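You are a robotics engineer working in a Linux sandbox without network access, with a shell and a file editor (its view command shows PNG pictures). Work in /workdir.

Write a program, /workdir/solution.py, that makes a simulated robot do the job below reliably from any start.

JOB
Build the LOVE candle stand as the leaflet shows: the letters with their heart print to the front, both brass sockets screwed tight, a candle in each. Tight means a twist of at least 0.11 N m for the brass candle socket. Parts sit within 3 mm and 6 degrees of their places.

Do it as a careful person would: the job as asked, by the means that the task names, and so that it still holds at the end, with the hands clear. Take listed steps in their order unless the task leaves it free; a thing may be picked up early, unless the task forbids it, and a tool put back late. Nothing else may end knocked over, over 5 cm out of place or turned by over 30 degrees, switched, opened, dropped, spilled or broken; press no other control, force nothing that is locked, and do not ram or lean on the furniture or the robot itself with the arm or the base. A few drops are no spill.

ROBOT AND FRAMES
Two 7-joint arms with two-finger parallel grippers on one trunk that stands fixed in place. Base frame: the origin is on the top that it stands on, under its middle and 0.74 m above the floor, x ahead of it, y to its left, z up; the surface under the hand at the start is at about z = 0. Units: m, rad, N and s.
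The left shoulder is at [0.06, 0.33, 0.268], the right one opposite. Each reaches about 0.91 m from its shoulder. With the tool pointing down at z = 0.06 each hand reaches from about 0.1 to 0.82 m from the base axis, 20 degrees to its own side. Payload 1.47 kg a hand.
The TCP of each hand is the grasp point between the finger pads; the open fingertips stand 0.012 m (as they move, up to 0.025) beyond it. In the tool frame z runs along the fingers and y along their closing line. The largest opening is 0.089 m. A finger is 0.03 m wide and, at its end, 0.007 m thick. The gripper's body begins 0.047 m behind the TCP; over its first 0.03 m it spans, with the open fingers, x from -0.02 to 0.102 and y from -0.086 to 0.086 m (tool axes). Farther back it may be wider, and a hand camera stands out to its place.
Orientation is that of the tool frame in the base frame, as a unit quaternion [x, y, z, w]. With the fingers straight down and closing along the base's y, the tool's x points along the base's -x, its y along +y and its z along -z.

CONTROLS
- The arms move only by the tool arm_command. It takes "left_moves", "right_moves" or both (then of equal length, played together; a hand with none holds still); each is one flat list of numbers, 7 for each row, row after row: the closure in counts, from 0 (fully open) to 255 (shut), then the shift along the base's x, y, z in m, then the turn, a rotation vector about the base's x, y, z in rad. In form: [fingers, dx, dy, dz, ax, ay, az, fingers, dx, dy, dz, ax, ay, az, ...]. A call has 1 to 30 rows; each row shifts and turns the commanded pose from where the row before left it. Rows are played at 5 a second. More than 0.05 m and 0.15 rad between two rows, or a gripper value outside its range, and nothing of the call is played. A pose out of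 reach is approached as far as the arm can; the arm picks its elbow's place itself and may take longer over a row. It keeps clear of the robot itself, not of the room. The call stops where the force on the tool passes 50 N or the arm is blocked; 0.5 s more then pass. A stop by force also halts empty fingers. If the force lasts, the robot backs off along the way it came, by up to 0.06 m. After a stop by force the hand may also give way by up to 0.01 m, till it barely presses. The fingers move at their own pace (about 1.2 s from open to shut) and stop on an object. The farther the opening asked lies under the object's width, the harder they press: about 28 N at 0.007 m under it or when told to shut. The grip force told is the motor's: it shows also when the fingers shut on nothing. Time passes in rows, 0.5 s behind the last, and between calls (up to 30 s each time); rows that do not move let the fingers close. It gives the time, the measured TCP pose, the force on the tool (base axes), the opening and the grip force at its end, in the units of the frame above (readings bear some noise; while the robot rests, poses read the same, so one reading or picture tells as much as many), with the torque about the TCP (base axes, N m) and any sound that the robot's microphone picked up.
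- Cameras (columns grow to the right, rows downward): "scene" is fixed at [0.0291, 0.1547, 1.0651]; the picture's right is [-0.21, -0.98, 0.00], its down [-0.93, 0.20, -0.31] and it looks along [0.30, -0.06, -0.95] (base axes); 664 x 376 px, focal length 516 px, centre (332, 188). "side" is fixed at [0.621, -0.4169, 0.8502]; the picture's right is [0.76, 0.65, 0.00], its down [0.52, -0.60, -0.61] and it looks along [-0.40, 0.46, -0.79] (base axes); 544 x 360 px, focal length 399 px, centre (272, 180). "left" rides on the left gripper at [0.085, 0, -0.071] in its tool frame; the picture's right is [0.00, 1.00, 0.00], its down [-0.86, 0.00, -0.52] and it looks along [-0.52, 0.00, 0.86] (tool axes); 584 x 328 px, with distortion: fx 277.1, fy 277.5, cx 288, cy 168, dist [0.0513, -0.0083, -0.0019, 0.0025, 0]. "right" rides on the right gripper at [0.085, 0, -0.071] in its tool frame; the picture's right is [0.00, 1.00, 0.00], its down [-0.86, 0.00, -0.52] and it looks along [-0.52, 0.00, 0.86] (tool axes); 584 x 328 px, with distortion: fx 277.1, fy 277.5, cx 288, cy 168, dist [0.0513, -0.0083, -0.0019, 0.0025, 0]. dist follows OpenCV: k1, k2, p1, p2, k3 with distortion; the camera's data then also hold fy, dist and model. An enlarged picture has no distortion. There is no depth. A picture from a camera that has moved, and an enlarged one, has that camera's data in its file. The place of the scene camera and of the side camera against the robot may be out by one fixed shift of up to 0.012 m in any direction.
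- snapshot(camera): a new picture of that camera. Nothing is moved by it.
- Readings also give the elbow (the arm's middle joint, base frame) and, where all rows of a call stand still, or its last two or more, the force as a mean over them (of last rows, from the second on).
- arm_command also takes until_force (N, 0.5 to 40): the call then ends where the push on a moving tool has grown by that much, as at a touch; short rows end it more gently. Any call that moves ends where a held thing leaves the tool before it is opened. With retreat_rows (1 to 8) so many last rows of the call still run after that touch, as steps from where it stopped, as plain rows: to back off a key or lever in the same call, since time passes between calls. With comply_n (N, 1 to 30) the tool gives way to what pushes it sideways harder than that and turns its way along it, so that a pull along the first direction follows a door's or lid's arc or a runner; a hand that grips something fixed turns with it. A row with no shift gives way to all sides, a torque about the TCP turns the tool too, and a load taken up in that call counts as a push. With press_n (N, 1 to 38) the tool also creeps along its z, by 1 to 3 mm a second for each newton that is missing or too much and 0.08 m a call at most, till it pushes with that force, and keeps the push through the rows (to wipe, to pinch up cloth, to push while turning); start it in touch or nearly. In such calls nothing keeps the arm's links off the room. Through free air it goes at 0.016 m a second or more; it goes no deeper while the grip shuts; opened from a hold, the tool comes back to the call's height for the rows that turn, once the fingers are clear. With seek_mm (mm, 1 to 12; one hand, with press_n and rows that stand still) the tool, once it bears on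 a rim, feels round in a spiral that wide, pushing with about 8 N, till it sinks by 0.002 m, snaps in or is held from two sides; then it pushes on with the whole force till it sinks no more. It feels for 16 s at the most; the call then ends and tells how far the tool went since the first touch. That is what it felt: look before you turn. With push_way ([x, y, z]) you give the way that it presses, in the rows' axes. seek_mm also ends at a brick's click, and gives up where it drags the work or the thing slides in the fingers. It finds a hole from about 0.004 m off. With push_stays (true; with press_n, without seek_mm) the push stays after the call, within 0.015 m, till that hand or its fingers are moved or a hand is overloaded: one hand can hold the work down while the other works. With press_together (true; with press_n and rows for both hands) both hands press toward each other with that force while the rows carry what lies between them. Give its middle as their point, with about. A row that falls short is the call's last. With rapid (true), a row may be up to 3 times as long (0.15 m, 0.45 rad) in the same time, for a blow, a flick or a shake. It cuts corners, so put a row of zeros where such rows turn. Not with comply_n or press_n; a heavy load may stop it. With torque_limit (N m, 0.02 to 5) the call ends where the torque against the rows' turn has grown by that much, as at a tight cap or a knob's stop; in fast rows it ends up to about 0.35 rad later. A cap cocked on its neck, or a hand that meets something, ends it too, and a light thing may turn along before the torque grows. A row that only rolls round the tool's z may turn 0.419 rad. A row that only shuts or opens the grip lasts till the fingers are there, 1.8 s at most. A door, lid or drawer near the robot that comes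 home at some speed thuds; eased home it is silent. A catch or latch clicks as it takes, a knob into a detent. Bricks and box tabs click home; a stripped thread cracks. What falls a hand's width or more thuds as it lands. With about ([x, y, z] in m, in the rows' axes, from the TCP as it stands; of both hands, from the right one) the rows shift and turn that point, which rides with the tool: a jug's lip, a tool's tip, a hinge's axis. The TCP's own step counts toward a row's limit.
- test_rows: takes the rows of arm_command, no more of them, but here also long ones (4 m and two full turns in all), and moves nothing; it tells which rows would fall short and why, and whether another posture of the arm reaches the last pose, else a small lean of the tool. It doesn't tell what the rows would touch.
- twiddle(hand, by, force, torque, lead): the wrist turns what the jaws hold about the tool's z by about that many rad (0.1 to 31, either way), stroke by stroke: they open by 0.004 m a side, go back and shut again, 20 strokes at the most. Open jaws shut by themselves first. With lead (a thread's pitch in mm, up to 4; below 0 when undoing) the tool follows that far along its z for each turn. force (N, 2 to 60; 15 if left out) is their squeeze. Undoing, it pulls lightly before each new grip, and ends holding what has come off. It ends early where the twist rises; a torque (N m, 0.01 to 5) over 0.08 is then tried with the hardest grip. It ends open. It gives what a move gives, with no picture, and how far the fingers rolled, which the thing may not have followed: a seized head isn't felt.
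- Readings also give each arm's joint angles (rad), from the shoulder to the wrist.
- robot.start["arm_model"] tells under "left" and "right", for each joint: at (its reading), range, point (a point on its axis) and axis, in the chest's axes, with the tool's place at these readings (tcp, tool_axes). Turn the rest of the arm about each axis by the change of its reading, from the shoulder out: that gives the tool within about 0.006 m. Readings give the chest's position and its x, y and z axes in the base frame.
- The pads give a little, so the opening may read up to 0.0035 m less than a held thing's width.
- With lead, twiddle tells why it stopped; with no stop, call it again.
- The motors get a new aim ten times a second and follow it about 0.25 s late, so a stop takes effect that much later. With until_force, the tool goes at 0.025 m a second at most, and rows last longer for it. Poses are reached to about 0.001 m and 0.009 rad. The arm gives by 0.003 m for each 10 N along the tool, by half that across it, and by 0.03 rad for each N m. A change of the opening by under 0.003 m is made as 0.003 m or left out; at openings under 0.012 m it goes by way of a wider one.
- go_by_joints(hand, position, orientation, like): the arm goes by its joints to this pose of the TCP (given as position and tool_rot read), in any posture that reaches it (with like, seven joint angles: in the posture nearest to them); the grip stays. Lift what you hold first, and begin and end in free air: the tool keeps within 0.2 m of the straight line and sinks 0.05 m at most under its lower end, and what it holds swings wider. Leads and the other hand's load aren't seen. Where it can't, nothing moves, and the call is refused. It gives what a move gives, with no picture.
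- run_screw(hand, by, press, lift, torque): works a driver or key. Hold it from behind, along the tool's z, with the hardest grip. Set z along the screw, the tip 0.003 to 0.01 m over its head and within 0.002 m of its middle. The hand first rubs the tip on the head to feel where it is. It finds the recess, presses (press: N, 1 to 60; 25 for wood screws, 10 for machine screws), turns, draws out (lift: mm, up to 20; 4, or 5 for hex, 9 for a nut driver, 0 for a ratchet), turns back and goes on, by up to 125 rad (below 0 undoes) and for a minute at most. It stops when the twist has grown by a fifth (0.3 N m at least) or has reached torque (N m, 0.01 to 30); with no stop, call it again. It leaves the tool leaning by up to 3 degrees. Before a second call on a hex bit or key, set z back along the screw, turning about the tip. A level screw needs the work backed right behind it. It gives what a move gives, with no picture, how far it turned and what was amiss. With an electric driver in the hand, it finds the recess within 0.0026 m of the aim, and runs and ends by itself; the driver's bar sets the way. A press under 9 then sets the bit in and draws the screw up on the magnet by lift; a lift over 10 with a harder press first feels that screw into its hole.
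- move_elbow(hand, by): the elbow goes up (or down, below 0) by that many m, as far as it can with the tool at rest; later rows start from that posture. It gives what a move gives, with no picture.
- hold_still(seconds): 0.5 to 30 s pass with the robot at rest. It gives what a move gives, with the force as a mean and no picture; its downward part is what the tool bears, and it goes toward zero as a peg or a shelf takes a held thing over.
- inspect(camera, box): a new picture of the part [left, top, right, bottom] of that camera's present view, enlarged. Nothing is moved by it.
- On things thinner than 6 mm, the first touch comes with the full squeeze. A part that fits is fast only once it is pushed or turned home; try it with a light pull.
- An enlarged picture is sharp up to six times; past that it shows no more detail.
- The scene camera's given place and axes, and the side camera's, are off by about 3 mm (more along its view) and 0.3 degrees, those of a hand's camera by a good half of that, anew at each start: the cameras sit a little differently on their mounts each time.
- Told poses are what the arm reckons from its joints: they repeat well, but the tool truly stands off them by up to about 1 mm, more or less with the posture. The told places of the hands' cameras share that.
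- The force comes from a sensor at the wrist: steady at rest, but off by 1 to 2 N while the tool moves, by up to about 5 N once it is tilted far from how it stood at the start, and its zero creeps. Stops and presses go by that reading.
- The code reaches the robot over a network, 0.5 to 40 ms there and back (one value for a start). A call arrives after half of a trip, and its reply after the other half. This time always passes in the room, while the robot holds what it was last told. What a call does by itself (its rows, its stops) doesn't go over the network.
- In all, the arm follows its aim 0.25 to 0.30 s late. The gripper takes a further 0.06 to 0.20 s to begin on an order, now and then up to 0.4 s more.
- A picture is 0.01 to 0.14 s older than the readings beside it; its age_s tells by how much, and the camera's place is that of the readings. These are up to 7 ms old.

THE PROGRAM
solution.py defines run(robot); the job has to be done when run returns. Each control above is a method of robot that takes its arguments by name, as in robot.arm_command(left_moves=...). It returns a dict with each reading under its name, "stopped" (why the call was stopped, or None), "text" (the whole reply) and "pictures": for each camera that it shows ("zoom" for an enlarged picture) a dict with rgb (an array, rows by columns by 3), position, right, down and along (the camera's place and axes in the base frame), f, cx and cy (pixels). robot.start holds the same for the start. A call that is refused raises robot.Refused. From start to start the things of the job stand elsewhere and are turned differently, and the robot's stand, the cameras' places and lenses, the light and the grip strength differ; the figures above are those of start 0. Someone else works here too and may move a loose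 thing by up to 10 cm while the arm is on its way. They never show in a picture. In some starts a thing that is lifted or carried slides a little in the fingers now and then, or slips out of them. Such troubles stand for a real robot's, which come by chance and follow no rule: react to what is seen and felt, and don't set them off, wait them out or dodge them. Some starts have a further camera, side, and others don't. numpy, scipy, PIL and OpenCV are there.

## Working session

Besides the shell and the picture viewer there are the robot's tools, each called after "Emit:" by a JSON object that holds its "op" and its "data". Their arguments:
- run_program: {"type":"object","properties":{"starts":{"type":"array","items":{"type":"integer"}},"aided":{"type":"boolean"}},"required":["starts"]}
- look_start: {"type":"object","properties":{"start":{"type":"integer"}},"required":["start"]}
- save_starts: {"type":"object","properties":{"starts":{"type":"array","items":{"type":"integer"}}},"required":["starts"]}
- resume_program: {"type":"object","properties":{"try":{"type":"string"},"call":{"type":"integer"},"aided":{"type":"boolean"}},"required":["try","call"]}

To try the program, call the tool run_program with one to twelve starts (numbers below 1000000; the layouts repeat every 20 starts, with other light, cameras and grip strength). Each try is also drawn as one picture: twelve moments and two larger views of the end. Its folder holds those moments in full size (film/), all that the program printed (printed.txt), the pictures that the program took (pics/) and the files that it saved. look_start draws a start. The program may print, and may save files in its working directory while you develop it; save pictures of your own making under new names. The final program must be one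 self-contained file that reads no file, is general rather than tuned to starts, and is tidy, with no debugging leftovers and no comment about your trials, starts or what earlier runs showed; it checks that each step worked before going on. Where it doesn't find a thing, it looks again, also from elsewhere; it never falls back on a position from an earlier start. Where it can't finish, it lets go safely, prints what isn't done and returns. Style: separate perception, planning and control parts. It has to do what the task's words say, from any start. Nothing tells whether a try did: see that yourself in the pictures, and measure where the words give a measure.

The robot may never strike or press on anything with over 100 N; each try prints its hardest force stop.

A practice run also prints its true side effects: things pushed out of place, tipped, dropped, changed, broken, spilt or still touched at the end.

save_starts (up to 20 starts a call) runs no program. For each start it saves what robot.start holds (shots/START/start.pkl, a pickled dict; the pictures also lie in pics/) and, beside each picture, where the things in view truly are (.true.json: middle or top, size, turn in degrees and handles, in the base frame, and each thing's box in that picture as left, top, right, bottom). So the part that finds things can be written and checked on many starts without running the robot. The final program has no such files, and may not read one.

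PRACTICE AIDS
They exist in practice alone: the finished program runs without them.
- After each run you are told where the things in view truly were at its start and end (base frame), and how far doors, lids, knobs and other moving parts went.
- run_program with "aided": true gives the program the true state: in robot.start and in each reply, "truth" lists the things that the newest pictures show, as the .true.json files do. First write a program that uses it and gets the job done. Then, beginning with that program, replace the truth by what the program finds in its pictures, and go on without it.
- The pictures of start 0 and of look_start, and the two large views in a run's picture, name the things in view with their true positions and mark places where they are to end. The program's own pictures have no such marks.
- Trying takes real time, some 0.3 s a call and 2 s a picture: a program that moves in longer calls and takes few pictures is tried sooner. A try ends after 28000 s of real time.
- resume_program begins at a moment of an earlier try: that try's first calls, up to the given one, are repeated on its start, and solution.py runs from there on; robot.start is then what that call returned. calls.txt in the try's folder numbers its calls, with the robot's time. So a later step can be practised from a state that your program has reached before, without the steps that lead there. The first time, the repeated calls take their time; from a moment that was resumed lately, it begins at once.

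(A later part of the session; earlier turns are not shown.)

```bash
cd /workdir && ls && wc -l src/*.py && cat src/a_geometry.py src/b_shapes.py
```

```text
__pycache__
build.sh
core.py
data.py
dev.py
f1.py
geo.py
m1.py
m2.py
m3.py
m4.py
m5.py
mont.py
pics
runs
s1.py
shots
show.py
solution.py
src
start0
t_ik.py
tmp
tracer.py
v1.py
   95 src/a_geometry.py
  244 src/b_shapes.py
  179 src/c_vision.py
  187 src/d_finder.py
  191 src/e_planning.py
  124 src/g_control.py
  187 src/h_skills.py
  148 src/j_job.py
 1355 total
"""Builds the LOVE candle stand: two brass sockets, four letters, two candles.

The file has five parts: geometry (frames and the parts' shapes), perception,
planning, control, and the job that ties them together. Poses are 4 x 4
matrices in the robot's base frame; units are m, rad and N.
"""
import collections
import functools
import itertools

import cv2
import numpy as np
from scipy.optimize import least_squares
from scipy.spatial import ConvexHull
from scipy.spatial.transform import Rotation

# =============================================================================
# Geometry: frames
# =============================================================================

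MM = 0.001
UP = np.array([0.0, 0.0, 1.0])


def frame(rotation=np.eye(3), position=(0, 0, 0)):
    pose = np.eye(4)
    pose[:3, :3], pose[:3, 3] = rotation, position
    return pose


def shift(x=0.0, y=0.0, z=0.0):
    return frame(position=(x, y, z))


def turn(x=0.0, y=0.0, z=0.0):
    return frame(Rotation.from_rotvec([x, y, z]).as_matrix())


def nudge(step):
    """The pose made of a shift (first three numbers) and a rotation vector."""
    return shift(*step[:3]) @ turn(*step[3:])


def placed(x, y, z, yaw=0.0):
    return shift(x, y, z) @ turn(z=yaw)


def inverse(pose):
    return frame(pose[:3, :3].T, -pose[:3, :3].T @ pose[:3, 3])


def carry(pose, points):
    return np.asarray(points) @ pose[:3, :3].T + pose[:3, 3]


def rotvec(pose):
    return Rotation.from_matrix(pose[:3, :3]).as_rotvec()


def yaw_of(pose):
    return np.arctan2(pose[1, 0], pose[0, 0])


def tilt_of(pose):
    return np.arccos(np.clip(pose[2, 2], -1, 1))


def wrap(angle):
    return (angle + np.pi) % (2 * np.pi) - np.pi


def unit(vectors):
    return vectors / (np.linalg.norm(vectors, axis=-1, keepdims=True) + 1e-12)


def raised(pose, height):
    return shift(z=height) @ pose


def gap(a, b):
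    """The level distance between two poses."""
    return np.linalg.norm(a[:2, 3] - b[:2, 3])


def pointing_down(yaw):
    """The tool's turn with the fingers down; at yaw 0 its camera is on the robot's side."""
    return turn(z=yaw) @ turn(y=np.pi)


def heading_of(tool):
    """The yaw of a tool, also of a leaning one, as pointing_down takes it."""
    x, y, z, w = Rotation.from_matrix((tool @ turn(y=np.pi))[:3, :3]).as_quat()
    return wrap(2 * np.arctan2(z, w))


# =============================================================================
# Geometry: the shapes of the parts
# =============================================================================

STAND_TOP, BOARD_TOP = 27 * MM, 15 * MM
STUD_X, STUD_HEIGHT, THREAD_LENGTH, THREAD_PITCH = 150 * MM, 7 * MM, 4.2 * MM, 1 * MM
SLOT_X, SLOT_Y = {"L": -87 * MM, "O": -29 * MM, "V": 29 * MM, "E": 87 * MM}, 8 * MM
LETTER_HEIGHT, LETTER_THICKNESS, TENON = 72 * MM, 12 * MM, 11 * MM
SOCKET_HEIGHT, SOCKET_RADIUS, SOCKET_FLOOR = 34 * MM, 14.9 * MM, 12 * MM
CANDLE_BODY, CANDLE_HEIGHT, CANDLE_RADIUS = 98.2 * MM, 119 * MM, 10.5 * MM
CANDLE_HOLE_FLOOR = 3 * MM
FULL_OPENING = 88.7 * MM
UPRIGHT_SECTIONS = [turn(x=np.pi / 2), turn(y=np.pi / 2)]


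class Solid:
    """A convex piece of a shape."""

    def __init__(self, corners):
        self.corners = np.asarray(corners, float)
        self.hull = ConvexHull(self.corners)
        self.planes = np.unique(self.hull.equations.round(6), axis=0)

    def hides(self, eye, points, margin):
        """Which of the points' lines of sight cross the piece, grown by the margin."""
        at_eye = self.planes[:, :3] @ eye + self.planes[:, 3] - margin
        rate = (points - eye) @ self.planes[:, :3].T
        crossing = -at_eye / np.where(np.abs(rate) < 1e-12, 1e-12, rate)
        enters = np.where(rate < 0, crossing, 0.0).max(axis=1)
        leaves = np.where(rate > 0, crossing, 1.0).min(axis=1)
        return enters < np.minimum(leaves, 1.0)

    def distance(self, points):
        return (points @ self.planes[:, :3].T + self.planes[:, 3]).max(axis=1)

    def skin(self, spacing):
        """Points spread over its surface."""
        points = []
        for a, b, c in self.corners[self.hull.simplices]:
            n = int(max(np.linalg.norm(b - a), np.linalg.norm(c - a), np.linalg.norm(c - b)) / spacing) + 1
            i, j = np.triu_indices(n + 1)
            points.append(a + np.outer(i, b - a) / n + np.outer(n - j, c - a) / n)
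        points = np.vstack(points)
        return points[np.unique(np.round(points / spacing * 1.5), axis=0, return_index=True)[1]]


class Shape:
    """A thing as the cameras see it.

    edges: sharp edges, as (points, tangents). walls: round walls about z, as (r0, z0, r1, z1).
    bends: faint edges, which show only in outline, as (points, tangents, normal, normal).
    sections: frames whose xy planes cut the shape where its colour is best read.
    """

    def __init__(self, name, colour, solids, edges=(), walls=(), bends=(), sections=(), grain=7 * MM):
        self.name, self.colour, self.sections, self.grain = name, colour, sections, grain
        self.edges, self.walls, self.bends = list(edges), walls, bends
        self.solids = [Solid(s) for s in solids]
        self.corners = np.vstack([s.corners for s in self.solids])
        self.middle = (self.corners.min(axis=0) + self.corners.max(axis=0)) / 2
        self.radius = np.linalg.norm(self.corners - self.middle, axis=1).max()

    def skin(self):
        return np.vstack([s.skin(self.grain) for s in self.solids])

    def probes(self):
        """Points of its sections at which its colour should show, and points around at which it should not."""
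        flat = np.random.default_rng(0).uniform(-2, 2, (9000, 3)) * (self.radius, self.radius, 0)
        points = np.stack([carry(section, flat) for section in self.sections], axis=1).reshape(-1, 3)
        outside = np.min([s.distance(points) for s in self.solids], axis=0) / self.radius
        return points[outside < 0][:48], points[(outside > 0.05) & (outside < 0.15)][:48]

    def hides(self, eye, points, margin):
        return np.any([s.hides(eye, points, margin) for s in self.solids], axis=0)

    def contour(self, eye):
        """Points and tangents of the edges that show from eye, all in the shape's own frame."""
        pieces = self.edges + [(p, t) for p, t, m, n in self.bends if (m @ (eye - p[0])) * (n @ (eye - p[0])) < 0]
        bearing, reach = np.arctan2(eye[1], eye[0]), np.hypot(eye[0], eye[1])
        for r0, z0, r1, z1 in self.walls:
            radius_at_eye = r0 + (r1 - r0) * (eye[2] - z0) / (z1 - z0)
            if abs(radius_at_eye) < 0.95 * reach:
                for a in bearing + np.array([-1, 1]) * np.arccos(radius_at_eye / reach):
                    c, s = np.cos(a), np.sin(a)
                    pieces.append(line((r0 * c, r0 * s, z0), (r1 * c, r1 * s, z1)))
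        points, tangents = (np.vstack(p) for p in zip(*pieces))
        shown = ~self.hides(eye, points, -0.1 * MM)
        return points[shown], tangents[shown]


def line(a, b, spacing=1.5 * MM):
    a, b = np.asarray(a, float), np.asarray(b, float)
    count = max(1, int(np.linalg.norm(b - a) / spacing))
    steps = (np.arange(count) + 1) / (count + 1)
    return a + steps[:, None] * (b - a), np.tile(unit(b - a), (count, 1))


def loop(corners, spacing=1.5 * MM):
    return [line(a, b, spacing) for a, b in zip(corners, np.roll(corners, -1, axis=0))]


def circle(radius, z, count=48):
    a = np.arange(count) * 2 * np.pi / count
    return np.c_[radius * np.cos(a), radius * np.sin(a), np.full(count, z)], np.c_[-np.sin(a), np.cos(a), 0 * a]


def rectangle(x, y, length, width):
    return np.array([(x + i * length / 2, y + j * width / 2, 0) for i, j in ((-1, -1), (1, -1), (1, 1), (-1, 1))])


def block(xs, ys, zs):
    return np.array(list(itertools.product(xs, ys, zs)))


def drum(*rings):
    return np.vstack([circle(radius, z, 24)[0] for radius, z in rings])


def make_stand():
    """Origin: the middle of its top. x runs the way the word reads; the slots lie toward the back, +y."""
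    a, b, c, d = rectangle(0, 0, 0.34, 0.08)
    edges = [line(a, b, 5 * MM), line(b, c), line(c, d, 5 * MM), line(d, a)]
    for x in SLOT_X.values():
        edges += loop(rectangle(x, SLOT_Y, 20.55 * MM, 12.55 * MM))
    return Shape("stand", "white", [block((-0.17, 0.17), (-0.04, 0.04), (-STAND_TOP, 0))], edges,
                 sections=[shift(z=-1 * MM)])


def make_board(name, side):
    """Origin: the middle of its top."""
    half = (-side / 2, side / 2)
    return Shape(name, "wood", [block(half, half, (-BOARD_TOP, 0))], loop(rectangle(0, 0, side, side), 6 * MM),
                 sections=[shift(z=-1 * MM)])


def make_leaflet():
    """Origin: the middle of the sheet's lower edge. It leans back toward +y."""
    sheet = np.array([(-0.21, 0, 0), (0.21, 0, 0), (0.21, 0.155, 0.265), (-0.21, 0.155, 0.265)])
    prop = [(-0.21, 0.193, 0), (0.21, 0.193, 0)]
    return Shape("leaflet", "paper", [np.vstack([sheet, prop])], loop(sheet, 10 * MM),
                 sections=[shift(y=1 * MM) @ turn(x=np.arctan2(0.265, 0.155))], grain=15 * MM)


def make_letter(name, outline, pieces, hole=()):
    """Origin: the middle of the tenon's root. x runs as read, the print faces -y. Sizes in mm."""
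    def face(corners, side):
        return np.array([(x * MM, side * LETTER_THICKNESS / 2, z * MM) for x, z in corners])

    tenon = [(-10, 0), (-10, -TENON / MM), (10, -TENON / MM), (10, 0)]
    outline = list(outline) + tenon
    edges = [e for side in (-1, 1) for ring in (outline, hole) if len(ring) for e in loop(face(ring, side))]
    front, back, bends = face(outline, -1), face(outline, 1), []
    normals = unit(np.cross((0, 1, 0), np.roll(front, -1, axis=0) - front))
    for a, b, m, n in zip(front, back, normals, np.roll(normals, 1, axis=0)):
        if m @ n < 0.7:
            edges.append(line(a, b))
        else:
            bends.append((*line(a, b), m, n))
    solids = [np.vstack([face(p, -1), face(p, 1)]) for p in list(pieces) + [tenon]]
    return Shape(name, "red", solids, edges, bends=bends, sections=UPRIGHT_SECTIONS[:1])


def make_letters():
    """Each outline runs from the tenon's right round to its left."""
    def bar(x0, x1, z0, z1):
        return [(x0, z0), (x1, z0), (x1, z1), (x0, z1)]

    ring = [(x + 16 * np.cos(a), z + 16 * np.sin(a))
            for k, (x, z) in enumerate([(10, 16), (10, 56), (-10, 56), (-10, 16)])
            for a in (k - 1 + np.linspace(0, 1, 7)) * np.pi / 2]
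    half_heart = [(7, 30), (13, 36.5), (15.8, 42), (15.8, 47), (13, 51), (8, 52.5), (3, 51)]
    heart = [(0, 22.5)] + half_heart + [(0, 47)] + [(-x, z) for x, z in half_heart[::-1]]
    return {
        "L": make_letter("L", [(24, 0), (24, 18), (-5, 18), (-5, 72), (-24, 72), (-24, 0)],
                         [bar(-24, 24, 0, 18), bar(-24, -5, 0, 72)]),
        "O": make_letter("O", ring[1:-1], [ring], heart),
        "V": make_letter("V", [(12, 0), (26, 72), (8, 72), (0, 23), (-8, 72), (-26, 72), (-12, 0)],
                         [[(s * 12, 0), (s * 26, 72), (s * 8, 72), (-s * 3.75, 0)] for s in (-1, 1)]),
        "E": make_letter("E", [(24, 0), (24, 16), (-6, 16), (-6, 28), (16, 28), (16, 44), (-6, 44), (-6, 56),
                               (24, 56), (24, 72), (-24, 72), (-24, 0)],
                         [bar(-24, -6, 0, 72), bar(-24, 24, 0, 16), bar(-24, 16, 28, 44), bar(-24, 24, 56, 72)]),
    }


def make_socket():
    """Origin: the middle of its foot."""
    solids = [drum((SOCKET_RADIUS, 14 * MM), (SOCKET_RADIUS, 33 * MM), (14.5 * MM, SOCKET_HEIGHT)),
              drum((12.8 * MM, 0), (11 * MM, 14 * MM))]
    edges = [circle(14.5 * MM, SOCKET_HEIGHT), circle(11.8 * MM, SOCKET_HEIGHT), circle(12.8 * MM, 0)]
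    walls = [(SOCKET_RADIUS, 15 * MM, SOCKET_RADIUS, 33 * MM)]
    return Shape("socket", "brass", solids, edges, walls, sections=UPRIGHT_SECTIONS)


def make_candle():
    """Origin: the middle of its foot."""
    flame = [(2 * MM, CANDLE_BODY), (4 * MM, 106.5 * MM), (0.6 * MM, CANDLE_HEIGHT)]
    solids = [drum((CANDLE_RADIUS, 0), (CANDLE_RADIUS, CANDLE_BODY)), drum(*flame)]
    edges = [circle(CANDLE_RADIUS, CANDLE_BODY), circle(CANDLE_RADIUS, 0)]
    walls = [(CANDLE_RADIUS, 0, CANDLE_RADIUS, CANDLE_BODY), flame[0] + flame[1], flame[1] + flame[2]]
    return Shape("candle", "ivory", solids, edges, walls, sections=UPRIGHT_SECTIONS)


def finger_reach(opening):
    """How far the fingertips stand beyond the TCP; they swing forward as they close."""
    return np.sqrt(0.055 ** 2 - (opening / 2 - 0.0089) ** 2) - 0.030


@functools.lru_cache(maxsize=None)
def make_hand(opening_mm, with_body=True):
    """The fingers with their links, and the gripper's body, wrist and camera, in the tool frame."""
    half, tip = opening_mm * MM / 2, finger_reach(opening_mm * MM)

    def finger(side, *sections):
        return np.vstack([block((-x, x), (side * half, side * (half + y)), (tip - z,)) for x, y, z in sections])

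    solids = [finger(s, (0.015, 0.008, 0), (0.015, 0.014, 0.010), (0.016, 0.016, 0.040)) for s in (-1, 1)]
    solids += [finger(s, (0.016, 0.016, 0.036), (0.018, 0.028, 0.046), (0.02, 0.044, 0.085)) for s in (-1, 1)]
    if with_body:
        solids += [block((-0.02, 0.02), (-half - 0.042, half + 0.042), (-0.077, -0.047)),
                   block((-0.04, 0.04), (-0.065, 0.065), (-0.18, -0.077)),
                   block((0.06, 0.125), (-0.025, 0.025), (-0.14, -0.058)),
                   drum((0.06, -0.18), (0.06, -0.30))]
    return Shape("hand", "black", solids)


COLUMN = Shape("column", "grey", [drum((0.055, 0), (0.055, 0.32))], grain=15 * MM)
STAND, LEAFLET, SOCKET, CANDLE, LETTERS = make_stand(), make_leaflet(), make_socket(), make_candle(), make_letters()
LETTER_BOARD, CANDLE_BOARD = make_board("letter board", 0.20), make_board("candle board", 0.18)


BOARDS = (LETTER_BOARD, CANDLE_BOARD)

Seat = collections.namedtuple("Seat", "name shape pose entry")
SEATS = (
    [Seat(f"socket by the {end}", SOCKET, shift(x), STUD_HEIGHT) for end, x in (("L", -STUD_X), ("E", STUD_X))]
    + [Seat(f"letter {name}", LETTERS[name], shift(SLOT_X[name], SLOT_Y), TENON) for name in "LOVE"]
    + [Seat(f"candle by the {end}", CANDLE, shift(x, 0, SOCKET_FLOOR), SOCKET_HEIGHT - SOCKET_FLOOR)
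       for end, x in (("L", -STUD_X), ("E", STUD_X))]
)
"""Where the parts go on the stand, in the leaflet's order; entry is the height at which each starts to go in."""
```

```bash
cd /workdir && cat src/c_vision.py src/d_finder.py
```

```text
# =============================================================================
# Perception: pictures, and fitting shapes to them
# =============================================================================

class View:
    """One picture with its camera model. Blockers are (shape, pose) pairs that may hide things."""

    def __init__(self, picture, mount_error=np.eye(4), blockers=()):
        self.rgb = np.asarray(picture["rgb"])
        axes = np.column_stack([picture[k] for k in ("right", "down", "along")])
        self.told = frame(Rotation.from_matrix(axes).as_matrix(), picture["position"])
        self.pose = self.told @ mount_error
        self.focal = np.array([picture["f"], picture.get("fy", picture["f"])])
        self.centre = np.array([picture["cx"], picture["cy"]]) - 0.5
        self.distortion = picture.get("dist")
        self.size = np.array(self.rgb.shape[1::-1])
        self.blockers = list(blockers)
        self.smooth = cv2.GaussianBlur(np.sqrt(self.rgb.astype(np.float32) * 255), (0, 0), 1.0)

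    def project(self, points):
        local = (np.asarray(points) - self.pose[:3, 3]) @ self.pose[:3, :3]
        depth = np.maximum(local[..., 2], 1e-3)
        x, y = np.clip(local[..., 0] / depth, -2, 2), np.clip(local[..., 1] / depth, -2, 2)
        if self.distortion is not None:
            k1, k2, p1, p2, k3 = self.distortion
            r = x * x + y * y
            gain = 1 + r * (k1 + r * (k2 + r * k3))
            x, y = (x * gain + 2 * p1 * x * y + p2 * (r + 2 * x * x),
                    y * gain + 2 * p2 * x * y + p1 * (r + 2 * y * y))
        return np.stack([x, y], axis=-1) * self.focal + self.centre

    def covers(self, pixels, border=2):
        return np.all((pixels >= border) & (pixels <= self.size - 1 - border), axis=-1)

    def pixels_per_metre(self, point):
        return self.focal[0] / np.linalg.norm(point - self.pose[:3, 3])

    def unblocked(self, points, blockers=(), margin=1.0 * MM):
        free = self.covers(self.project(points))
        for shape, pose in self.blockers + list(blockers):
            back = inverse(pose)
            free &= ~shape.hides(carry(back, self.pose[:3, 3]), carry(back, points), margin)
        return free


def sample(image, pixels):
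    """The image's values at a two-dimensional array of pixel places."""
    return cv2.remap(image, pixels.astype(np.float32), None, cv2.INTER_LINEAR, borderMode=cv2.BORDER_REPLICATE)


def visible_edges(view, shape, pose, blockers=()):
    """The shape's edge points that the view shows, and the way that each edge runs in the picture."""
    points, tangents = shape.contour(carry(inverse(pose), view.pose[:3, 3]))
    shown = view.unblocked(carry(pose, points), blockers)
    points, ahead = points[shown], points[shown] + 1e-4 * tangents[shown]
    return points, unit(view.project(carry(pose, ahead)) - view.project(carry(pose, points)))


class EdgeMatches:
    """A shape's visible edge points in one view, each paired with the nearest strong edge there."""

    def __init__(self, view, shape, pose, reach, blockers=()):
        self.points, along = visible_edges(view, shape, pose, blockers)
        self.view, self.scale = view, view.pixels_per_metre(carry(pose, shape.middle))
        self.normals, self.targets = along[:, ::-1] * (-1, 1), view.project(carry(pose, self.points))
        self.found = np.zeros(0, bool)
        if len(self.points):
            offsets, self.found = self._search(self.targets, along, max(2.0, reach * self.scale))
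            self.targets = self.targets + offsets[:, None] * self.normals

    def _search(self, pixels, along, reach):
        steps = np.arange(-np.ceil(reach) - 1.5, np.ceil(reach) + 1.6, 0.5)
        across = pixels[:, None] + steps[None, :, None] * self.normals[:, None]
        profile = sum(sample(self.view.smooth, across + k * along[:, None]) for k in (-1.5, 0, 1.5)) / 3
        strength = np.linalg.norm(profile[:, 4:] - profile[:, :-4], axis=2)
        before, here, after = strength[:, :-2], strength[:, 1:-1], strength[:, 2:]
        steps = steps[3:-3]
        peaks = (here >= before) & (here > after) & (here > 4.0) & self.view.covers(across[:, 3:-3], 1)
        merit = peaks * np.sqrt(np.minimum(here, 60)) * np.exp(-0.5 * (steps / reach) ** 2)
        best = (np.arange(len(pixels)), merit.argmax(axis=1))
        bend = np.minimum(before[best] - 2 * here[best] + after[best], -1e-6)
        return steps[best[1]] + 0.25 * (before[best] - after[best]) / bend, merit[best] > 0

    def misses(self, pose):
        """How far, in pixels, each point lies beside its edge with the shape at that pose."""
        return ((self.view.project(carry(pose, self.points)) - self.targets) * self.normals).sum(axis=1)

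    def supported(self, pose):
        return self.found & (np.abs(self.misses(pose)) < max(0.9, 0.3 * MM * self.scale))


def solve(misses, start, spread, softness):
    """Robust least squares. Each unknown is held near zero by its spread; a spread of 0 fixes it."""
    values, free = np.array(start, float), np.flatnonzero(spread)
    spread = np.asarray(spread, float)[free]
    miss = misses(values)
    slopes = np.column_stack([(misses(values + 1e-6 * np.eye(len(values))[k]) - miss) / 1e-6 for k in free])
    step = np.zeros(len(free))
    for _ in range(8):
        weight = 1 / (1 + ((miss + slopes @ step) / softness) ** 2) / (1.0 + softness) ** 2
        step = -np.linalg.solve(slopes.T @ (weight[:, None] * slopes) + np.diag(spread ** -2),
                                slopes.T @ (weight * miss) + values[free] / spread ** 2)
    values[free] += step
    return values


def narrowing(reach):
    """The search widths of a fit's rounds."""
    return list(np.geomspace(reach, 0.5 * MM, 6)) + [0.5 * MM]


def softness_of(matches, reach):
    return np.concatenate([np.full(m.found.sum(), max(0.5, 0.25 * reach * m.scale)) for m in matches])


class Thing:
    """A shape at a pose."""

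    def __init__(self, shape, pose):
        self.shape, self.pose = shape, pose

    def __iter__(self):
        return iter((self.shape, self.pose))

    @property
    def middle(self):
        return carry(self.pose, self.shape.middle)

    @property
    def top(self):
        return carry(self.pose, self.shape.corners)[:, 2].max()


class Sighting(Thing):
    """A thing as it was seen, with the share of its visible edges that the pictures bear out."""

    def __init__(self, shape, pose, views, blockers=()):
        super().__init__(shape, pose)
        supported = np.concatenate([EdgeMatches(v, shape, pose, 0.5 * MM, blockers).supported(pose) for v in views])
        self.support = supported.sum() / max(len(supported), 30)


def fit(views, shape, guess, spread, reach=3 * MM, blockers=(), pivot=None):
    """Moves a shape onto its edges. Spread: how far it may shift and turn along the pivot's axes."""
    pivot = guess if pivot is None else pivot
    rest = inverse(pivot) @ guess

    def pose_for(step):
        return pivot @ nudge(step) @ rest

    step = np.zeros(6)
    for width in narrowing(reach):
        matches = [EdgeMatches(v, shape, pose_for(step), width, blockers) for v in views]
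        if sum(m.found.sum() for m in matches) < 8:
            break
        step = solve(lambda s: np.concatenate([m.misses(pose_for(s))[m.found] for m in matches]),
                     step, spread, softness_of(matches, width))
    return Sighting(shape, pose_for(step), views, blockers)


def calibrate(views, stand, blockers=()):
    """How a hand's camera truly sits on its mount, from views of the stand at several wrist turns."""
    def pose_for(values):
        for view in views:
            view.pose = view.told @ nudge(values[6:])
        return stand @ nudge(values[:6])

    def misses(values):
        pose = pose_for(values)
        return np.concatenate([m.misses(pose)[m.found] for m in matches])

    values = np.zeros(12)
    spread = [0.02, 0.02, 0.05 * MM, 0.001, 0.001, 0.1] + [1.5 * MM] * 3 + [0.004] * 3
    for width in narrowing(5 * MM) + [0.5 * MM]:
        matches = [EdgeMatches(v, STAND, pose_for(values), width, blockers) for v in views]
        values = solve(misses, values, spread, softness_of(matches, width))
    return nudge(values[6:]), Sighting(STAND, pose_for(values), views, blockers)


# =============================================================================
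# Perception: finding things whose place is not known
# =============================================================================

def ramp(value, zero, one):
    return np.clip((value - zero) / (one - zero), 0, 1)


def likeness(view, colour, blockers=()):
    """How much each pixel looks like that colour, from -1 to 1; 0 where a blocker is in the way."""
    red, green, blue = np.moveaxis(np.log(cv2.GaussianBlur(view.rgb.astype(np.float32), (0, 0), 1.0) + 6), 2, 0)
    warm, yellow = red - green, green - blue
    grey = (np.abs(warm) + np.abs(yellow) < 0.4) & (green > 4.0)
    if grey.mean() > 0.1:
        warm, yellow = warm - np.median(warm[grey]), yellow - np.median(yellow[grey])
    bright = green - np.median(green)
    tests = {
        "red": [(warm - yellow, 0.0, 0.5)],
        "brass": [(yellow, 0.45, 0.85), (warm - yellow, 0.1, -0.1)],
        "wood": [(warm, 0.08, 0.17), (warm, 0.5, 0.35), (yellow, 0.15, 0.27), (yellow, 0.7, 0.5)],
        "ivory": [(warm, 0.19, 0.13), (yellow, 0.04, 0.13), (bright, -0.9, -0.5)],
        "white": [(bright, 0.15, 0.5), (yellow, 0.25, 0.12)],
        "paper": [(bright, 0.0, 0.35), (yellow, 0.25, 0.12)],
    }[colour]
    alike = (2 * np.min([ramp(*test) for test in tests], axis=0) - 1).astype(np.float32)
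    for shape, pose in view.blockers + [thing for thing in blockers if thing.shape not in BOARDS + (STAND,)]:
        for solid in shape.solids:
            cv2.fillConvexPoly(alike, cv2.convexHull(view.project(carry(pose, solid.corners)).astype(np.int32)), 0)
    return alike


def edge_field(view):
    """Each pixel's edge strength, 0 to 1, as a vector at twice the angle of the edge's normal."""
    gx, gy = (cv2.Sobel(view.smooth, cv2.CV_32F, *order) / 8 for order in ((1, 0), (0, 1)))
    field = np.dstack([(gx * gx - gy * gy).sum(axis=2), (2 * gx * gy).sum(axis=2)])
    return field / ((gx * gx + gy * gy).sum(axis=2, keepdims=True) + 25)


def spread_over(shape, rest, places):
    """The resting pose with the shape's middle moved to each place, given as (x, y, yaw)."""
    poses = np.tile(np.eye(4), (len(places), 1, 1))
    poses[:, :2, 3] = places[:, :2]
    poses[:, :3, :3] = Rotation.from_rotvec(np.outer(places[:, 2], UP)).as_matrix()
    return poses @ shift(*-carry(rest, shape.middle)[:2]) @ rest


def read(view, image, poses, points):
    """A picture-sized image's values at the points, for each of the poses; 0 outside the picture."""
    pixels = view.project(points @ poses[:, :3, :3].transpose(0, 2, 1) + poses[:, None, :3, 3])
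    return cv2.remap(image, pixels.astype(np.float32), None, cv2.INTER_LINEAR)


class Matcher:
    """Scores many poses of one shape at once, by its colour and by its edges."""

    def __init__(self, views, shape, blockers=()):
        self.views, self.shape, self.blockers = views, shape, blockers
        self.colours = [likeness(view, shape.colour, blockers) for view in views]
        self.fields = [edge_field(view) for view in views]

    def colour(self, poses, points):
        return np.mean([read(v, alike, poses, points) for v, alike in zip(self.views, self.colours)], axis=0)

    def colour_score(self, poses):
        core, halo = self.shape.probes
        return self.colour(poses, core).mean(axis=1) - 0.7 * self.colour(poses, halo).mean(axis=1)

    def edge_score(self, poses, blur):
        """For poses that all lie near the first."""
        scores, count = np.zeros(len(poses)), 30
        for view, field in zip(self.views, self.fields):
            points, along = visible_edges(view, self.shape, poses[0], self.blockers)
            points, (tx, ty) = points[::2], along[::2].T
            if len(points):
                sigma = max(0.7, blur * view.pixels_per_metre(carry(poses[0], self.shape.middle)))
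                found = read(view, cv2.GaussianBlur(field, (0, 0), sigma), poses, points) * max(1.0, sigma / 1.6)
                scores += np.tanh(found[..., 0] * (ty * ty - tx * tx) - found[..., 1] * 2 * tx * ty).sum(axis=1)
                count += len(points)
        return scores / count

    def settle(self, pose_for, values, widths):
        """Improves a pose, made from the values, by trying random changes of dwindling width."""
        tries = np.random.default_rng(0).normal(size=(400, len(values)))
        tries[0] = 0
        for scale in (1.0, 0.7, 0.35, 0.15):
            options = values + scale * tries * widths
            poses = pose_for(options)
            score = self.edge_score(poses, 0.3 * scale * max(widths[:2])) + 0.3 * self.colour_score(poses)
            values = options[score.argmax()]
        return pose_for(values[None])[0]

    def likely_places(self, rest, area, step, count):
        """The few most likely (x, y, yaw) of the shape at rest in an area, by its colour."""
        cells = np.array(list(itertools.product(*(np.arange(*side, step) for side in area), [0.0])))
        touched = [self.colour(spread_over(self.shape, rest, part), self.shape.probes[0]).max(axis=1) > 0.1
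                   for part in np.array_split(cells, len(cells) // 20000 + 1)]
        cells = cells[np.concatenate(touched)][:30000]
        if not len(cells):
            return
        turns = 1 if self.shape.walls and abs(rest[2, 2]) > 0.99 else 9 if self.shape in BOARDS else 36
        layers = [cells + (0, 0, yaw) for yaw in np.arange(turns) * np.pi / 18]
        places = np.vstack(layers)
        scores = np.concatenate([self.colour_score(spread_over(self.shape, rest, layer)) for layer in layers])
        for _ in range(count):
            if scores.max() > 0.1:
                place = places[scores.argmax()]
                near = np.linalg.norm(places[:, :2] - place[:2], axis=1) < 6 * step
                scores[near & (np.abs(wrap(places[:, 2] - place[2])) < 0.6)] = 0
                yield place


def search(views, shape, rests, area, blockers=(), count=6, rocking=0.0):
    """Sightings of a shape at rest in an area, the best first. Rocking allows it some tilt, in rad."""
    matcher, sightings = Matcher(views, shape, blockers), []
    step = max(3 * MM, shape.radius / 14)
    widths = np.array([1.6 * step, 1.6 * step, min(0.25, 0.01 / shape.radius)])
    spread = [0.01, 0.01, rocking * shape.radius, rocking, rocking, 0.1]
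    for rest in rests:
        for place in matcher.likely_places(rest, area, step, count):
            pose = matcher.settle(functools.partial(spread_over, shape, rest), place, widths)
            sightings.append(fit(views, shape, pose, spread, 2.5 * MM, blockers, shift(*carry(pose, shape.middle))))
    return sorted(sightings, key=lambda s: -s.support)


def overlap(a, b):
    """Whether two things, each with a shape and a pose, take up the same room."""
    if np.linalg.norm(a.middle - b.middle) > a.shape.radius + b.shape.radius:
        return False
    inside = [np.min([s.distance(carry(inverse(q.pose) @ p.pose, p.shape.probes[0])) for s in q.shape.solids], axis=0)
              for p, q in ((a, b), (b, a))]
    return max(np.mean(depth < 0) for depth in inside) > 0.25


def identify(views, shapes, rests_of, area, known, least, rocking=0.0):
    """Finds as many of the listed shapes as it can, the clearest first and no two in one place."""
    wanted, found = list(shapes), []
    sightings = [seen for shape in dict.fromkeys(wanted)
                 for seen in search(views, shape, rests_of(shape), area, known, rocking=rocking)]
    while sightings:
        best = max(sightings, key=lambda s: s.support)
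        if best.support < least:
            break
        if not any(overlap(best, thing) for thing in known):
            found.append(best)
            wanted.remove(best.shape)
        sightings = [Sighting(s.shape, s.pose, views, list(known) + found)
                     for s in sightings if s.shape in wanted and not overlap(s, best)]
    return found


def print_faces_front(views, letter, pose, blockers=()):
    """Whether the hearts are on the side that the pose takes for the front; None if no view tells."""
    spots = np.array(list(itertools.product(np.arange(-25, 26, 2) * MM, [0], np.arange(3, 71, 2) * MM)))
    spots = spots[np.min([s.distance(spots) for s in letter.solids], axis=0) < -2.5 * MM]
    spots = spots[(letter.name != "O") | (np.hypot(spots[:, 0], spots[:, 2] - 39 * MM) > 20 * MM)]
    votes = 0.0
    for view in views:
        toward = unit(carry(inverse(pose), view.pose[:3, 3]) - letter.middle)[1]
        face = carry(pose, spots + (0, np.sign(toward) * LETTER_THICKNESS / 2, 0))
        face = face[view.unblocked(face, blockers, 2 * MM)]
        if abs(toward) > 0.2 and len(face) > 0.4 * len(spots):
            green = np.log(sample(view.smooth, view.project(face)[None])[0, :, 1] + 1)
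            printed = np.mean(green > np.percentile(green, 40) + 0.25) > 0.07
            votes += -toward if printed else toward
    return None if abs(votes) < 0.2 else votes > 0


# =============================================================================
# Perception: what is known of the table
# =============================================================================

class Scene:
    """The things seen so far. Parts on the stand are kept by their seats, and go where the stand goes."""

    def __init__(self):
        self.stand, self.fixtures, self.loose, self.filled = None, [], [], []

    def seat_pose(self, seat):
        return self.stand.pose @ seat.pose

    def things(self, without=()):
        mounted = [Thing(seat.shape, self.seat_pose(seat)) for seat in self.filled]
        everything = [self.stand] * (self.stand is not None) + self.fixtures + self.loose + mounted
        return [thing for thing in everything if not any(thing is other for other in without)]

    def boards(self):
        return [thing for thing in self.fixtures if thing.shape in BOARDS]
```

```bash
cd /workdir && cat src/e_planning.py src/g_control.py
```

```text
# =============================================================================
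# Planning: arm postures
# =============================================================================

class Kinematics:
    """One arm's joints, from the model that the robot gives of itself."""

    ELBOW_OUT = 0.42
    LIMIT_MARGINS = np.array([0.3, 0.3, 0.3, 0.1, 0.3, 0.3, 0.45])

    def __init__(self, model, chest):
        self.rest = np.array(model["at"])
        self.low, self.high = np.array(model["range"]).T
        self.points = carry(chest, model["point"])
        self.axes = unit(np.array(model["axis"]) @ chest[:3, :3].T)
        axes = Rotation.from_matrix(np.array(model["tool_axes"]).T).as_matrix()
        self.tool = chest @ frame(axes, model["tcp"])
        self.shoulder = self.points[0]

    def forward(self, joints):
        """The tool's pose, and each joint's place and axis."""
        chain, points, axes = np.eye(4), [], []
        for point, axis, angle in zip(self.points, self.axes, joints - self.rest):
            points.append(carry(chain, point))
            axes.append(chain[:3, :3] @ axis)
            spin = cv2.Rodrigues(axis * angle)[0]
            chain = chain @ frame(spin, point - spin @ point)
        return chain @ self.tool, np.array(points), np.array(axes)

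    def strain(self, joints, tool, seed):
        """What a posture lacks: the tool off its pose, joints near their ends, the elbow out or low."""
        reached, points, _ = self.forward(joints)
        twist = cv2.Rodrigues(reached[:3, :3] @ tool[:3, :3].T)[0].ravel()
        near_end = np.maximum(0, 1 - np.minimum(joints - self.low, self.high - joints) / self.LIMIT_MARGINS)
        elbow = points[3]
        return np.r_[(reached[:3, 3] - tool[:3, 3]) / MM, 300 * twist, 2 * near_end,
                     max(0, abs(elbow[1]) - self.ELBOW_OUT) / 0.015, max(0, 0.18 - abs(elbow[1])) / 0.05,
                     0.5 * joints[2], 0.05 * (joints - seed)]

    def posture(self, tool, seed=None):
        """Joint angles that hold the tool at its pose, near the seed if there is one, and their cost."""
        seeds = [seed] if seed is not None else self._seeds(tool)
        fits = [least_squares(self.strain, np.clip(s, self.low + 0.01, self.high - 0.01), args=(tool, s),
                              bounds=(self.low, self.high), max_nfev=40, ftol=1e-3) for s in seeds]
        best = min(fits, key=lambda f: f.cost)
        return best.x, best.cost

    def _seeds(self, tool):
        bearing = self.bearing(tool)
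        for swing in (0.1, 0.9):
            joints = np.array([self.axes[0][2] * bearing, -0.5, swing, 2.4, 0.0, 1.2, 0.0])
            joints[6] = wrap(self.wrist_sense * (heading_of(tool) - heading_of(self.forward(joints)[0])))
            yield joints

    @property
    def wrist_sense(self):
        """+1 if the last joint turns a tool that points down anticlockwise, else -1."""
        return -np.sign(self.axes[6] @ self.tool[:3, 2])

    def bearing(self, tool):
        return np.arctan2(*(tool[:2, 3] - self.shoulder[:2])[::-1])

    def spin_between(self, tool, joints, goal, goal_joints):
        """The yaw from one pose to the next, the way round that the wrist's range allows."""
        about = self.wrist_sense * (goal_joints[6] - joints[6]) + self.bearing(goal) - self.bearing(tool)
        return about + wrap(heading_of(goal) - heading_of(tool) - about)


# =============================================================================
# Planning: paths that keep clear
# =============================================================================

def between(start, goal, spin=None, stride=0.04):
    """Poses along a straight move, each within a row's reach of the last; spin is its yaw."""
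    spin = wrap(heading_of(goal) - heading_of(start)) if spin is None else spin
    lean = rotvec(turn(z=-spin) @ goal @ inverse(start))
    way = goal[:3, 3] - start[:3, 3]
    count = int(max(np.linalg.norm(way) / stride, (abs(spin) + np.linalg.norm(lean)) / 0.14)) + 1
    return [frame((turn(z=t * spin) @ turn(*t * lean) @ start)[:3, :3], start[:3, 3] + t * way)
            for t in np.arange(1, count + 1) / count]


class Obstacles:
    """The table, the robot's own columns and the things on the table, as points to keep away from."""

    def __init__(self, things, columns):
        things = list(things) + [(COLUMN, shift(*place[:2])) for place in columns]
        self.points = np.vstack([carry(pose, shape.skin) for shape, pose in things])

    def clearance(self, tools, opening, load=None, floor=0.0):
        """The least room, up to 3 cm, around the hand and its load over these poses.

        A load is a thing posed in the tool frame. Whatever lies under the floor height is left out.
        """
        bodies = [Thing(make_hand(round(opening / MM)), np.eye(4))] + ([load] if load else [])
        points, least = self.points[self.points[:, 2] >= floor], 0.03
        for tool, (shape, offset) in itertools.product(tools, bodies):
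            if not floor:
                least = min(least, carry(tool @ offset, shape.corners)[:, 2].min())
            local = carry(inverse(tool @ offset), points)
            local = local[np.linalg.norm(local - shape.middle, axis=1) < shape.radius + 0.03]
            for solid in shape.solids:
                low, high = solid.corners.min(axis=0) - 0.03, solid.corners.max(axis=0) + 0.03
                least = solid.distance(local[np.all((local > low) & (local < high), axis=1)]).min(initial=least)
        return least

    def crossing_height(self, start, goal, spin, opening, load, lowest):
        """The lowest height of the TCP at which the hand can cross from over start to over goal."""
        lowest = max(start[2, 3], goal[2, 3], lowest)
        for height in np.arange(lowest, 0.34, 0.015):
            ends = raised(start, height - start[2, 3]), raised(goal, height - goal[2, 3])
            if self.clearance(between(*ends, spin, 0.02), opening, load) > 0.014:
                return height
        return max(0.34, lowest)


def viewpoints(kinematics, mount, obstacles, point, distance, swings):
    """Tool poses that aim the hand's camera at a point from several sides, as far as they can be taken."""
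    for swing in swings:
        tool = pointing_down(kinematics.bearing(shift(*point)) + np.pi + swing)
        camera = tool @ mount
        tool = shift(*(point - distance * camera[:3, 2] - camera[:3, 3])) @ tool
        if obstacles.clearance([tool], FULL_OPENING) > 0.025 and kinematics.posture(tool)[1] < 1.0:
            yield tool


# =============================================================================
# Planning: how to take a part, and how to turn it
# =============================================================================

Grasp = collections.namedtuple("Grasp", "tool width cost")
Transfer = collections.namedtuple("Transfer", "cost grasp source target")
JAW_ROOM = 20 * MM


def grasps_of(shape):
    """Ways to hold an upright part: the tool's pose in the part's frame, and the width between the pads."""
    if shape is SOCKET:
        return [Grasp(shift(z=32 * MM) @ pointing_down(0), 2 * SOCKET_RADIUS, 0.0)]
    if shape is CANDLE:
        return [Grasp(shift(z=85 * MM) @ pointing_down(0), 2 * CANDLE_RADIUS, 0.0)]
    middle = -8 * MM if shape.name == "L" else 0.0
    return [Grasp(shift(middle, 0, 40 * MM + 0.01 * pitch) @ pointing_down(yaw) @ turn(y=pitch), LETTER_THICKNESS, pitch)
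            for pitch in (0.0, 0.25, 0.5) for yaw in (np.pi, 0.0)]


def alike(shape, pose):
    """The poses that are the same to a part: a round one may be turned about its axis."""
    return [pose @ turn(z=yaw) for yaw in np.arange(24 if shape.walls else 1) * np.pi / 12]


def hand_cost(kinematics, obstacles, tool, opening):
    """How awkward it is to come down to this pose with the jaws open; infinite if it cannot be done."""
    way = [raised(tool, height) for height in (0.0, 0.02, 0.045, 0.07)]
    if obstacles.clearance(way, opening) < 1 * MM:
        return np.inf
    joints, cost = kinematics.posture(tool)
    tight = ramp(obstacles.clearance(way, opening, floor=0.04), 0.02, 0.0)
    return cost + 0.02 * joints[6] ** 2 + tight if cost < 4.0 else np.inf


def handiest(kinematics, obstacles, poses, grasp):
    """Of the part's poses, the one at which this grasp is least awkward, after its cost."""
    costs = [hand_cost(kinematics, obstacles, pose @ grasp.tool, grasp.width + JAW_ROOM) for pose in poses]
    return min(costs), poses[int(np.argmin(costs))]


def plan_transfer(kinematics, obstacles, part, targets, grasps):
    """The best way for one arm to take a part and bring it to one of the target poses."""
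    best = Transfer(np.inf, None, None, None)
    for grasp in grasps:
        if grasp.cost < best.cost:
            taking, source = handiest(kinematics, obstacles, alike(*part), grasp)
            if grasp.cost + taking < best.cost:
                leaving, target = handiest(kinematics, obstacles, targets, grasp)
                best = min(best, Transfer(grasp.cost + taking + leaving, grasp, source, target), key=lambda t: t.cost)
    return best


def screwing_arc(kinematics, obstacles, position, opening):
    """The heading at which a clockwise stroke about a position starts, and how far it may turn."""
    step = np.pi / 12
    headings = kinematics.bearing(shift(*position)) + np.pi + np.arange(9, -10, -1) * step
    clear = [obstacles.clearance([shift(*position) @ pointing_down(h)], opening, floor=0.04) > 8 * MM for h in headings]
    for steps in range(15, 3, -1):
        starts = [k for k in range(len(headings) - steps) if all(clear[k:k + steps + 1])]
        if starts:
            return headings[starts[len(starts) // 2]], steps * step
    return None


# =============================================================================
# Control: one arm with its gripper and camera
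# =============================================================================

class Setback(Exception):
    """A step did not go as planned."""


class Arm:
    """Moves one hand and takes its pictures. The readings are shared between both arms."""

    MAX_ROWS = 30

    def __init__(self, robot, readings, side):
        self.robot, self.readings, self.side = robot, readings, side
        chest = frame(np.array(readings["chest axes"]).T, readings["chest position"])
        self.kinematics = Kinematics(readings["arm_model"][side], chest)
        self.aim, self.closure, self.load = self.tool, 0.0, None
        self.mount_error = np.eye(4)
        wide = View(readings["pictures"][side])
        self.mount, self.wide = inverse(self.tool) @ wide.told, wide

    def _reading(self, name):
        return np.array(self.readings[f"{self.side}_{name}"])

    @property
    def tool(self):
        return frame(Rotation.from_quat(self._reading("tool_rot")).as_matrix(), self._reading("position"))

    @property
    def joints(self):
        return self._reading("joint angles")

    @property
    def elbow(self):
        return self._reading("elbow")

    @property
    def opening(self):
        return float(self._reading("width"))

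    @property
    def force(self):
        return self._reading("ft_force")

    @property
    def twist(self):
        return self._reading("torque")[2]

    @property
    def held(self):
        """The load as a thing in the base frame."""
        return Thing(self.load.shape, self.tool @ self.load.pose)

    def _note(self, reply):
        self.readings.update({k: v for k, v in reply.items() if k != "pictures"})
        return reply["stopped"]

    def _rows(self, start, poses):
        steps = [np.r_[self.closure, b[:3, 3] - a[:3, 3], rotvec(b @ inverse(a))]
                 for a, b in zip([start] + poses, poses)]
        return {f"{self.side}_moves": np.concatenate(steps).tolist()}

    def follow(self, poses, **options):
        """Plays a row for each pose, and tells why it stopped, if it did.

        The joints settle a little off their aim, so the aim is only drawn toward the reading.
        """
        for k in range(0, len(poses), self.MAX_ROWS):
            part = poses[k:k + self.MAX_ROWS]
            stopped = self._note(self.robot.arm_command(**self._rows(self.aim, part), **options))
            lag = inverse(part[-1]) @ self.tool
            if stopped or np.linalg.norm(lag[:3, 3]) > 2 * MM or np.linalg.norm(rotvec(lag)) > 0.03:
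                self.aim = self.tool
            else:
                self.aim = part[-1] @ nudge(0.3 * np.r_[lag[:3, 3], rotvec(lag)])
            if stopped:
                return stopped
        return None

    def move(self, goals, spin=None, stride=0.04, **options):
        """Goes straight from goal to goal, or raises a Setback. Spin is the yaw on the longest turn."""
        poses, start = [], self.aim
        for goal in goals:
            turning = spin is not None and abs(wrap(heading_of(goal) - heading_of(start) - spin)) < 0.05
            poses += between(start, goal, spin if turning else None, stride)
            start, spin = goal, None if turning else spin
        stopped = self.follow(poses + [start], **options)
        miss = inverse(start) @ self.tool
        if stopped or np.linalg.norm(miss[:3, 3]) > 5 * MM or np.linalg.norm(rotvec(miss)) > 0.05:
            raise Setback(f"the {self.side} hand did not get there: {stopped or 'out of reach'}")

    def rest(self, rows=2, **options):
        return self.follow([self.aim] * rows, **options)

    def set_opening(self, opening):
        self.closure = float(np.clip(255 * (1 - opening / FULL_OPENING), 0, 255))
        self.rest(1)

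    def adopt(self, joints):
        """Swings the elbow to a posture's side, the tool ending where it is."""
        goal = self.aim
        try:
            self._note(self.robot.go_by_joints(
                hand=self.side, position=goal[:3, 3].tolist(),
                orientation=Rotation.from_matrix(goal[:3, :3]).as_quat().tolist(), like=joints.tolist()))
        except self.robot.Refused:
            return
        self.aim = self.tool

    def look(self, point=None, radius=None):
        """The hand camera's whole picture, or the part of it around a point, enlarged."""
        if point is None:
            picture = self.robot.snapshot(camera=self.side)["pictures"][self.side]
        else:
            self.wide.pose = self.tool @ self.mount @ self.mount_error
            size = self.wide.size
            share = np.clip(2 * radius * self.wide.pixels_per_metre(point) / size[1], 0.2, 0.95)
            corner = np.clip(self.wide.project(point) - share * size / 2, 0, (1 - share) * size)
            box = [int(v) for v in np.r_[corner, corner + share * size]]
            picture = self.robot.inspect(camera=self.side, box=box)["pictures"]["zoom"]
        return View(picture, self.mount_error, [(make_hand(round(self.opening / MM), False), self.tool)])
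```

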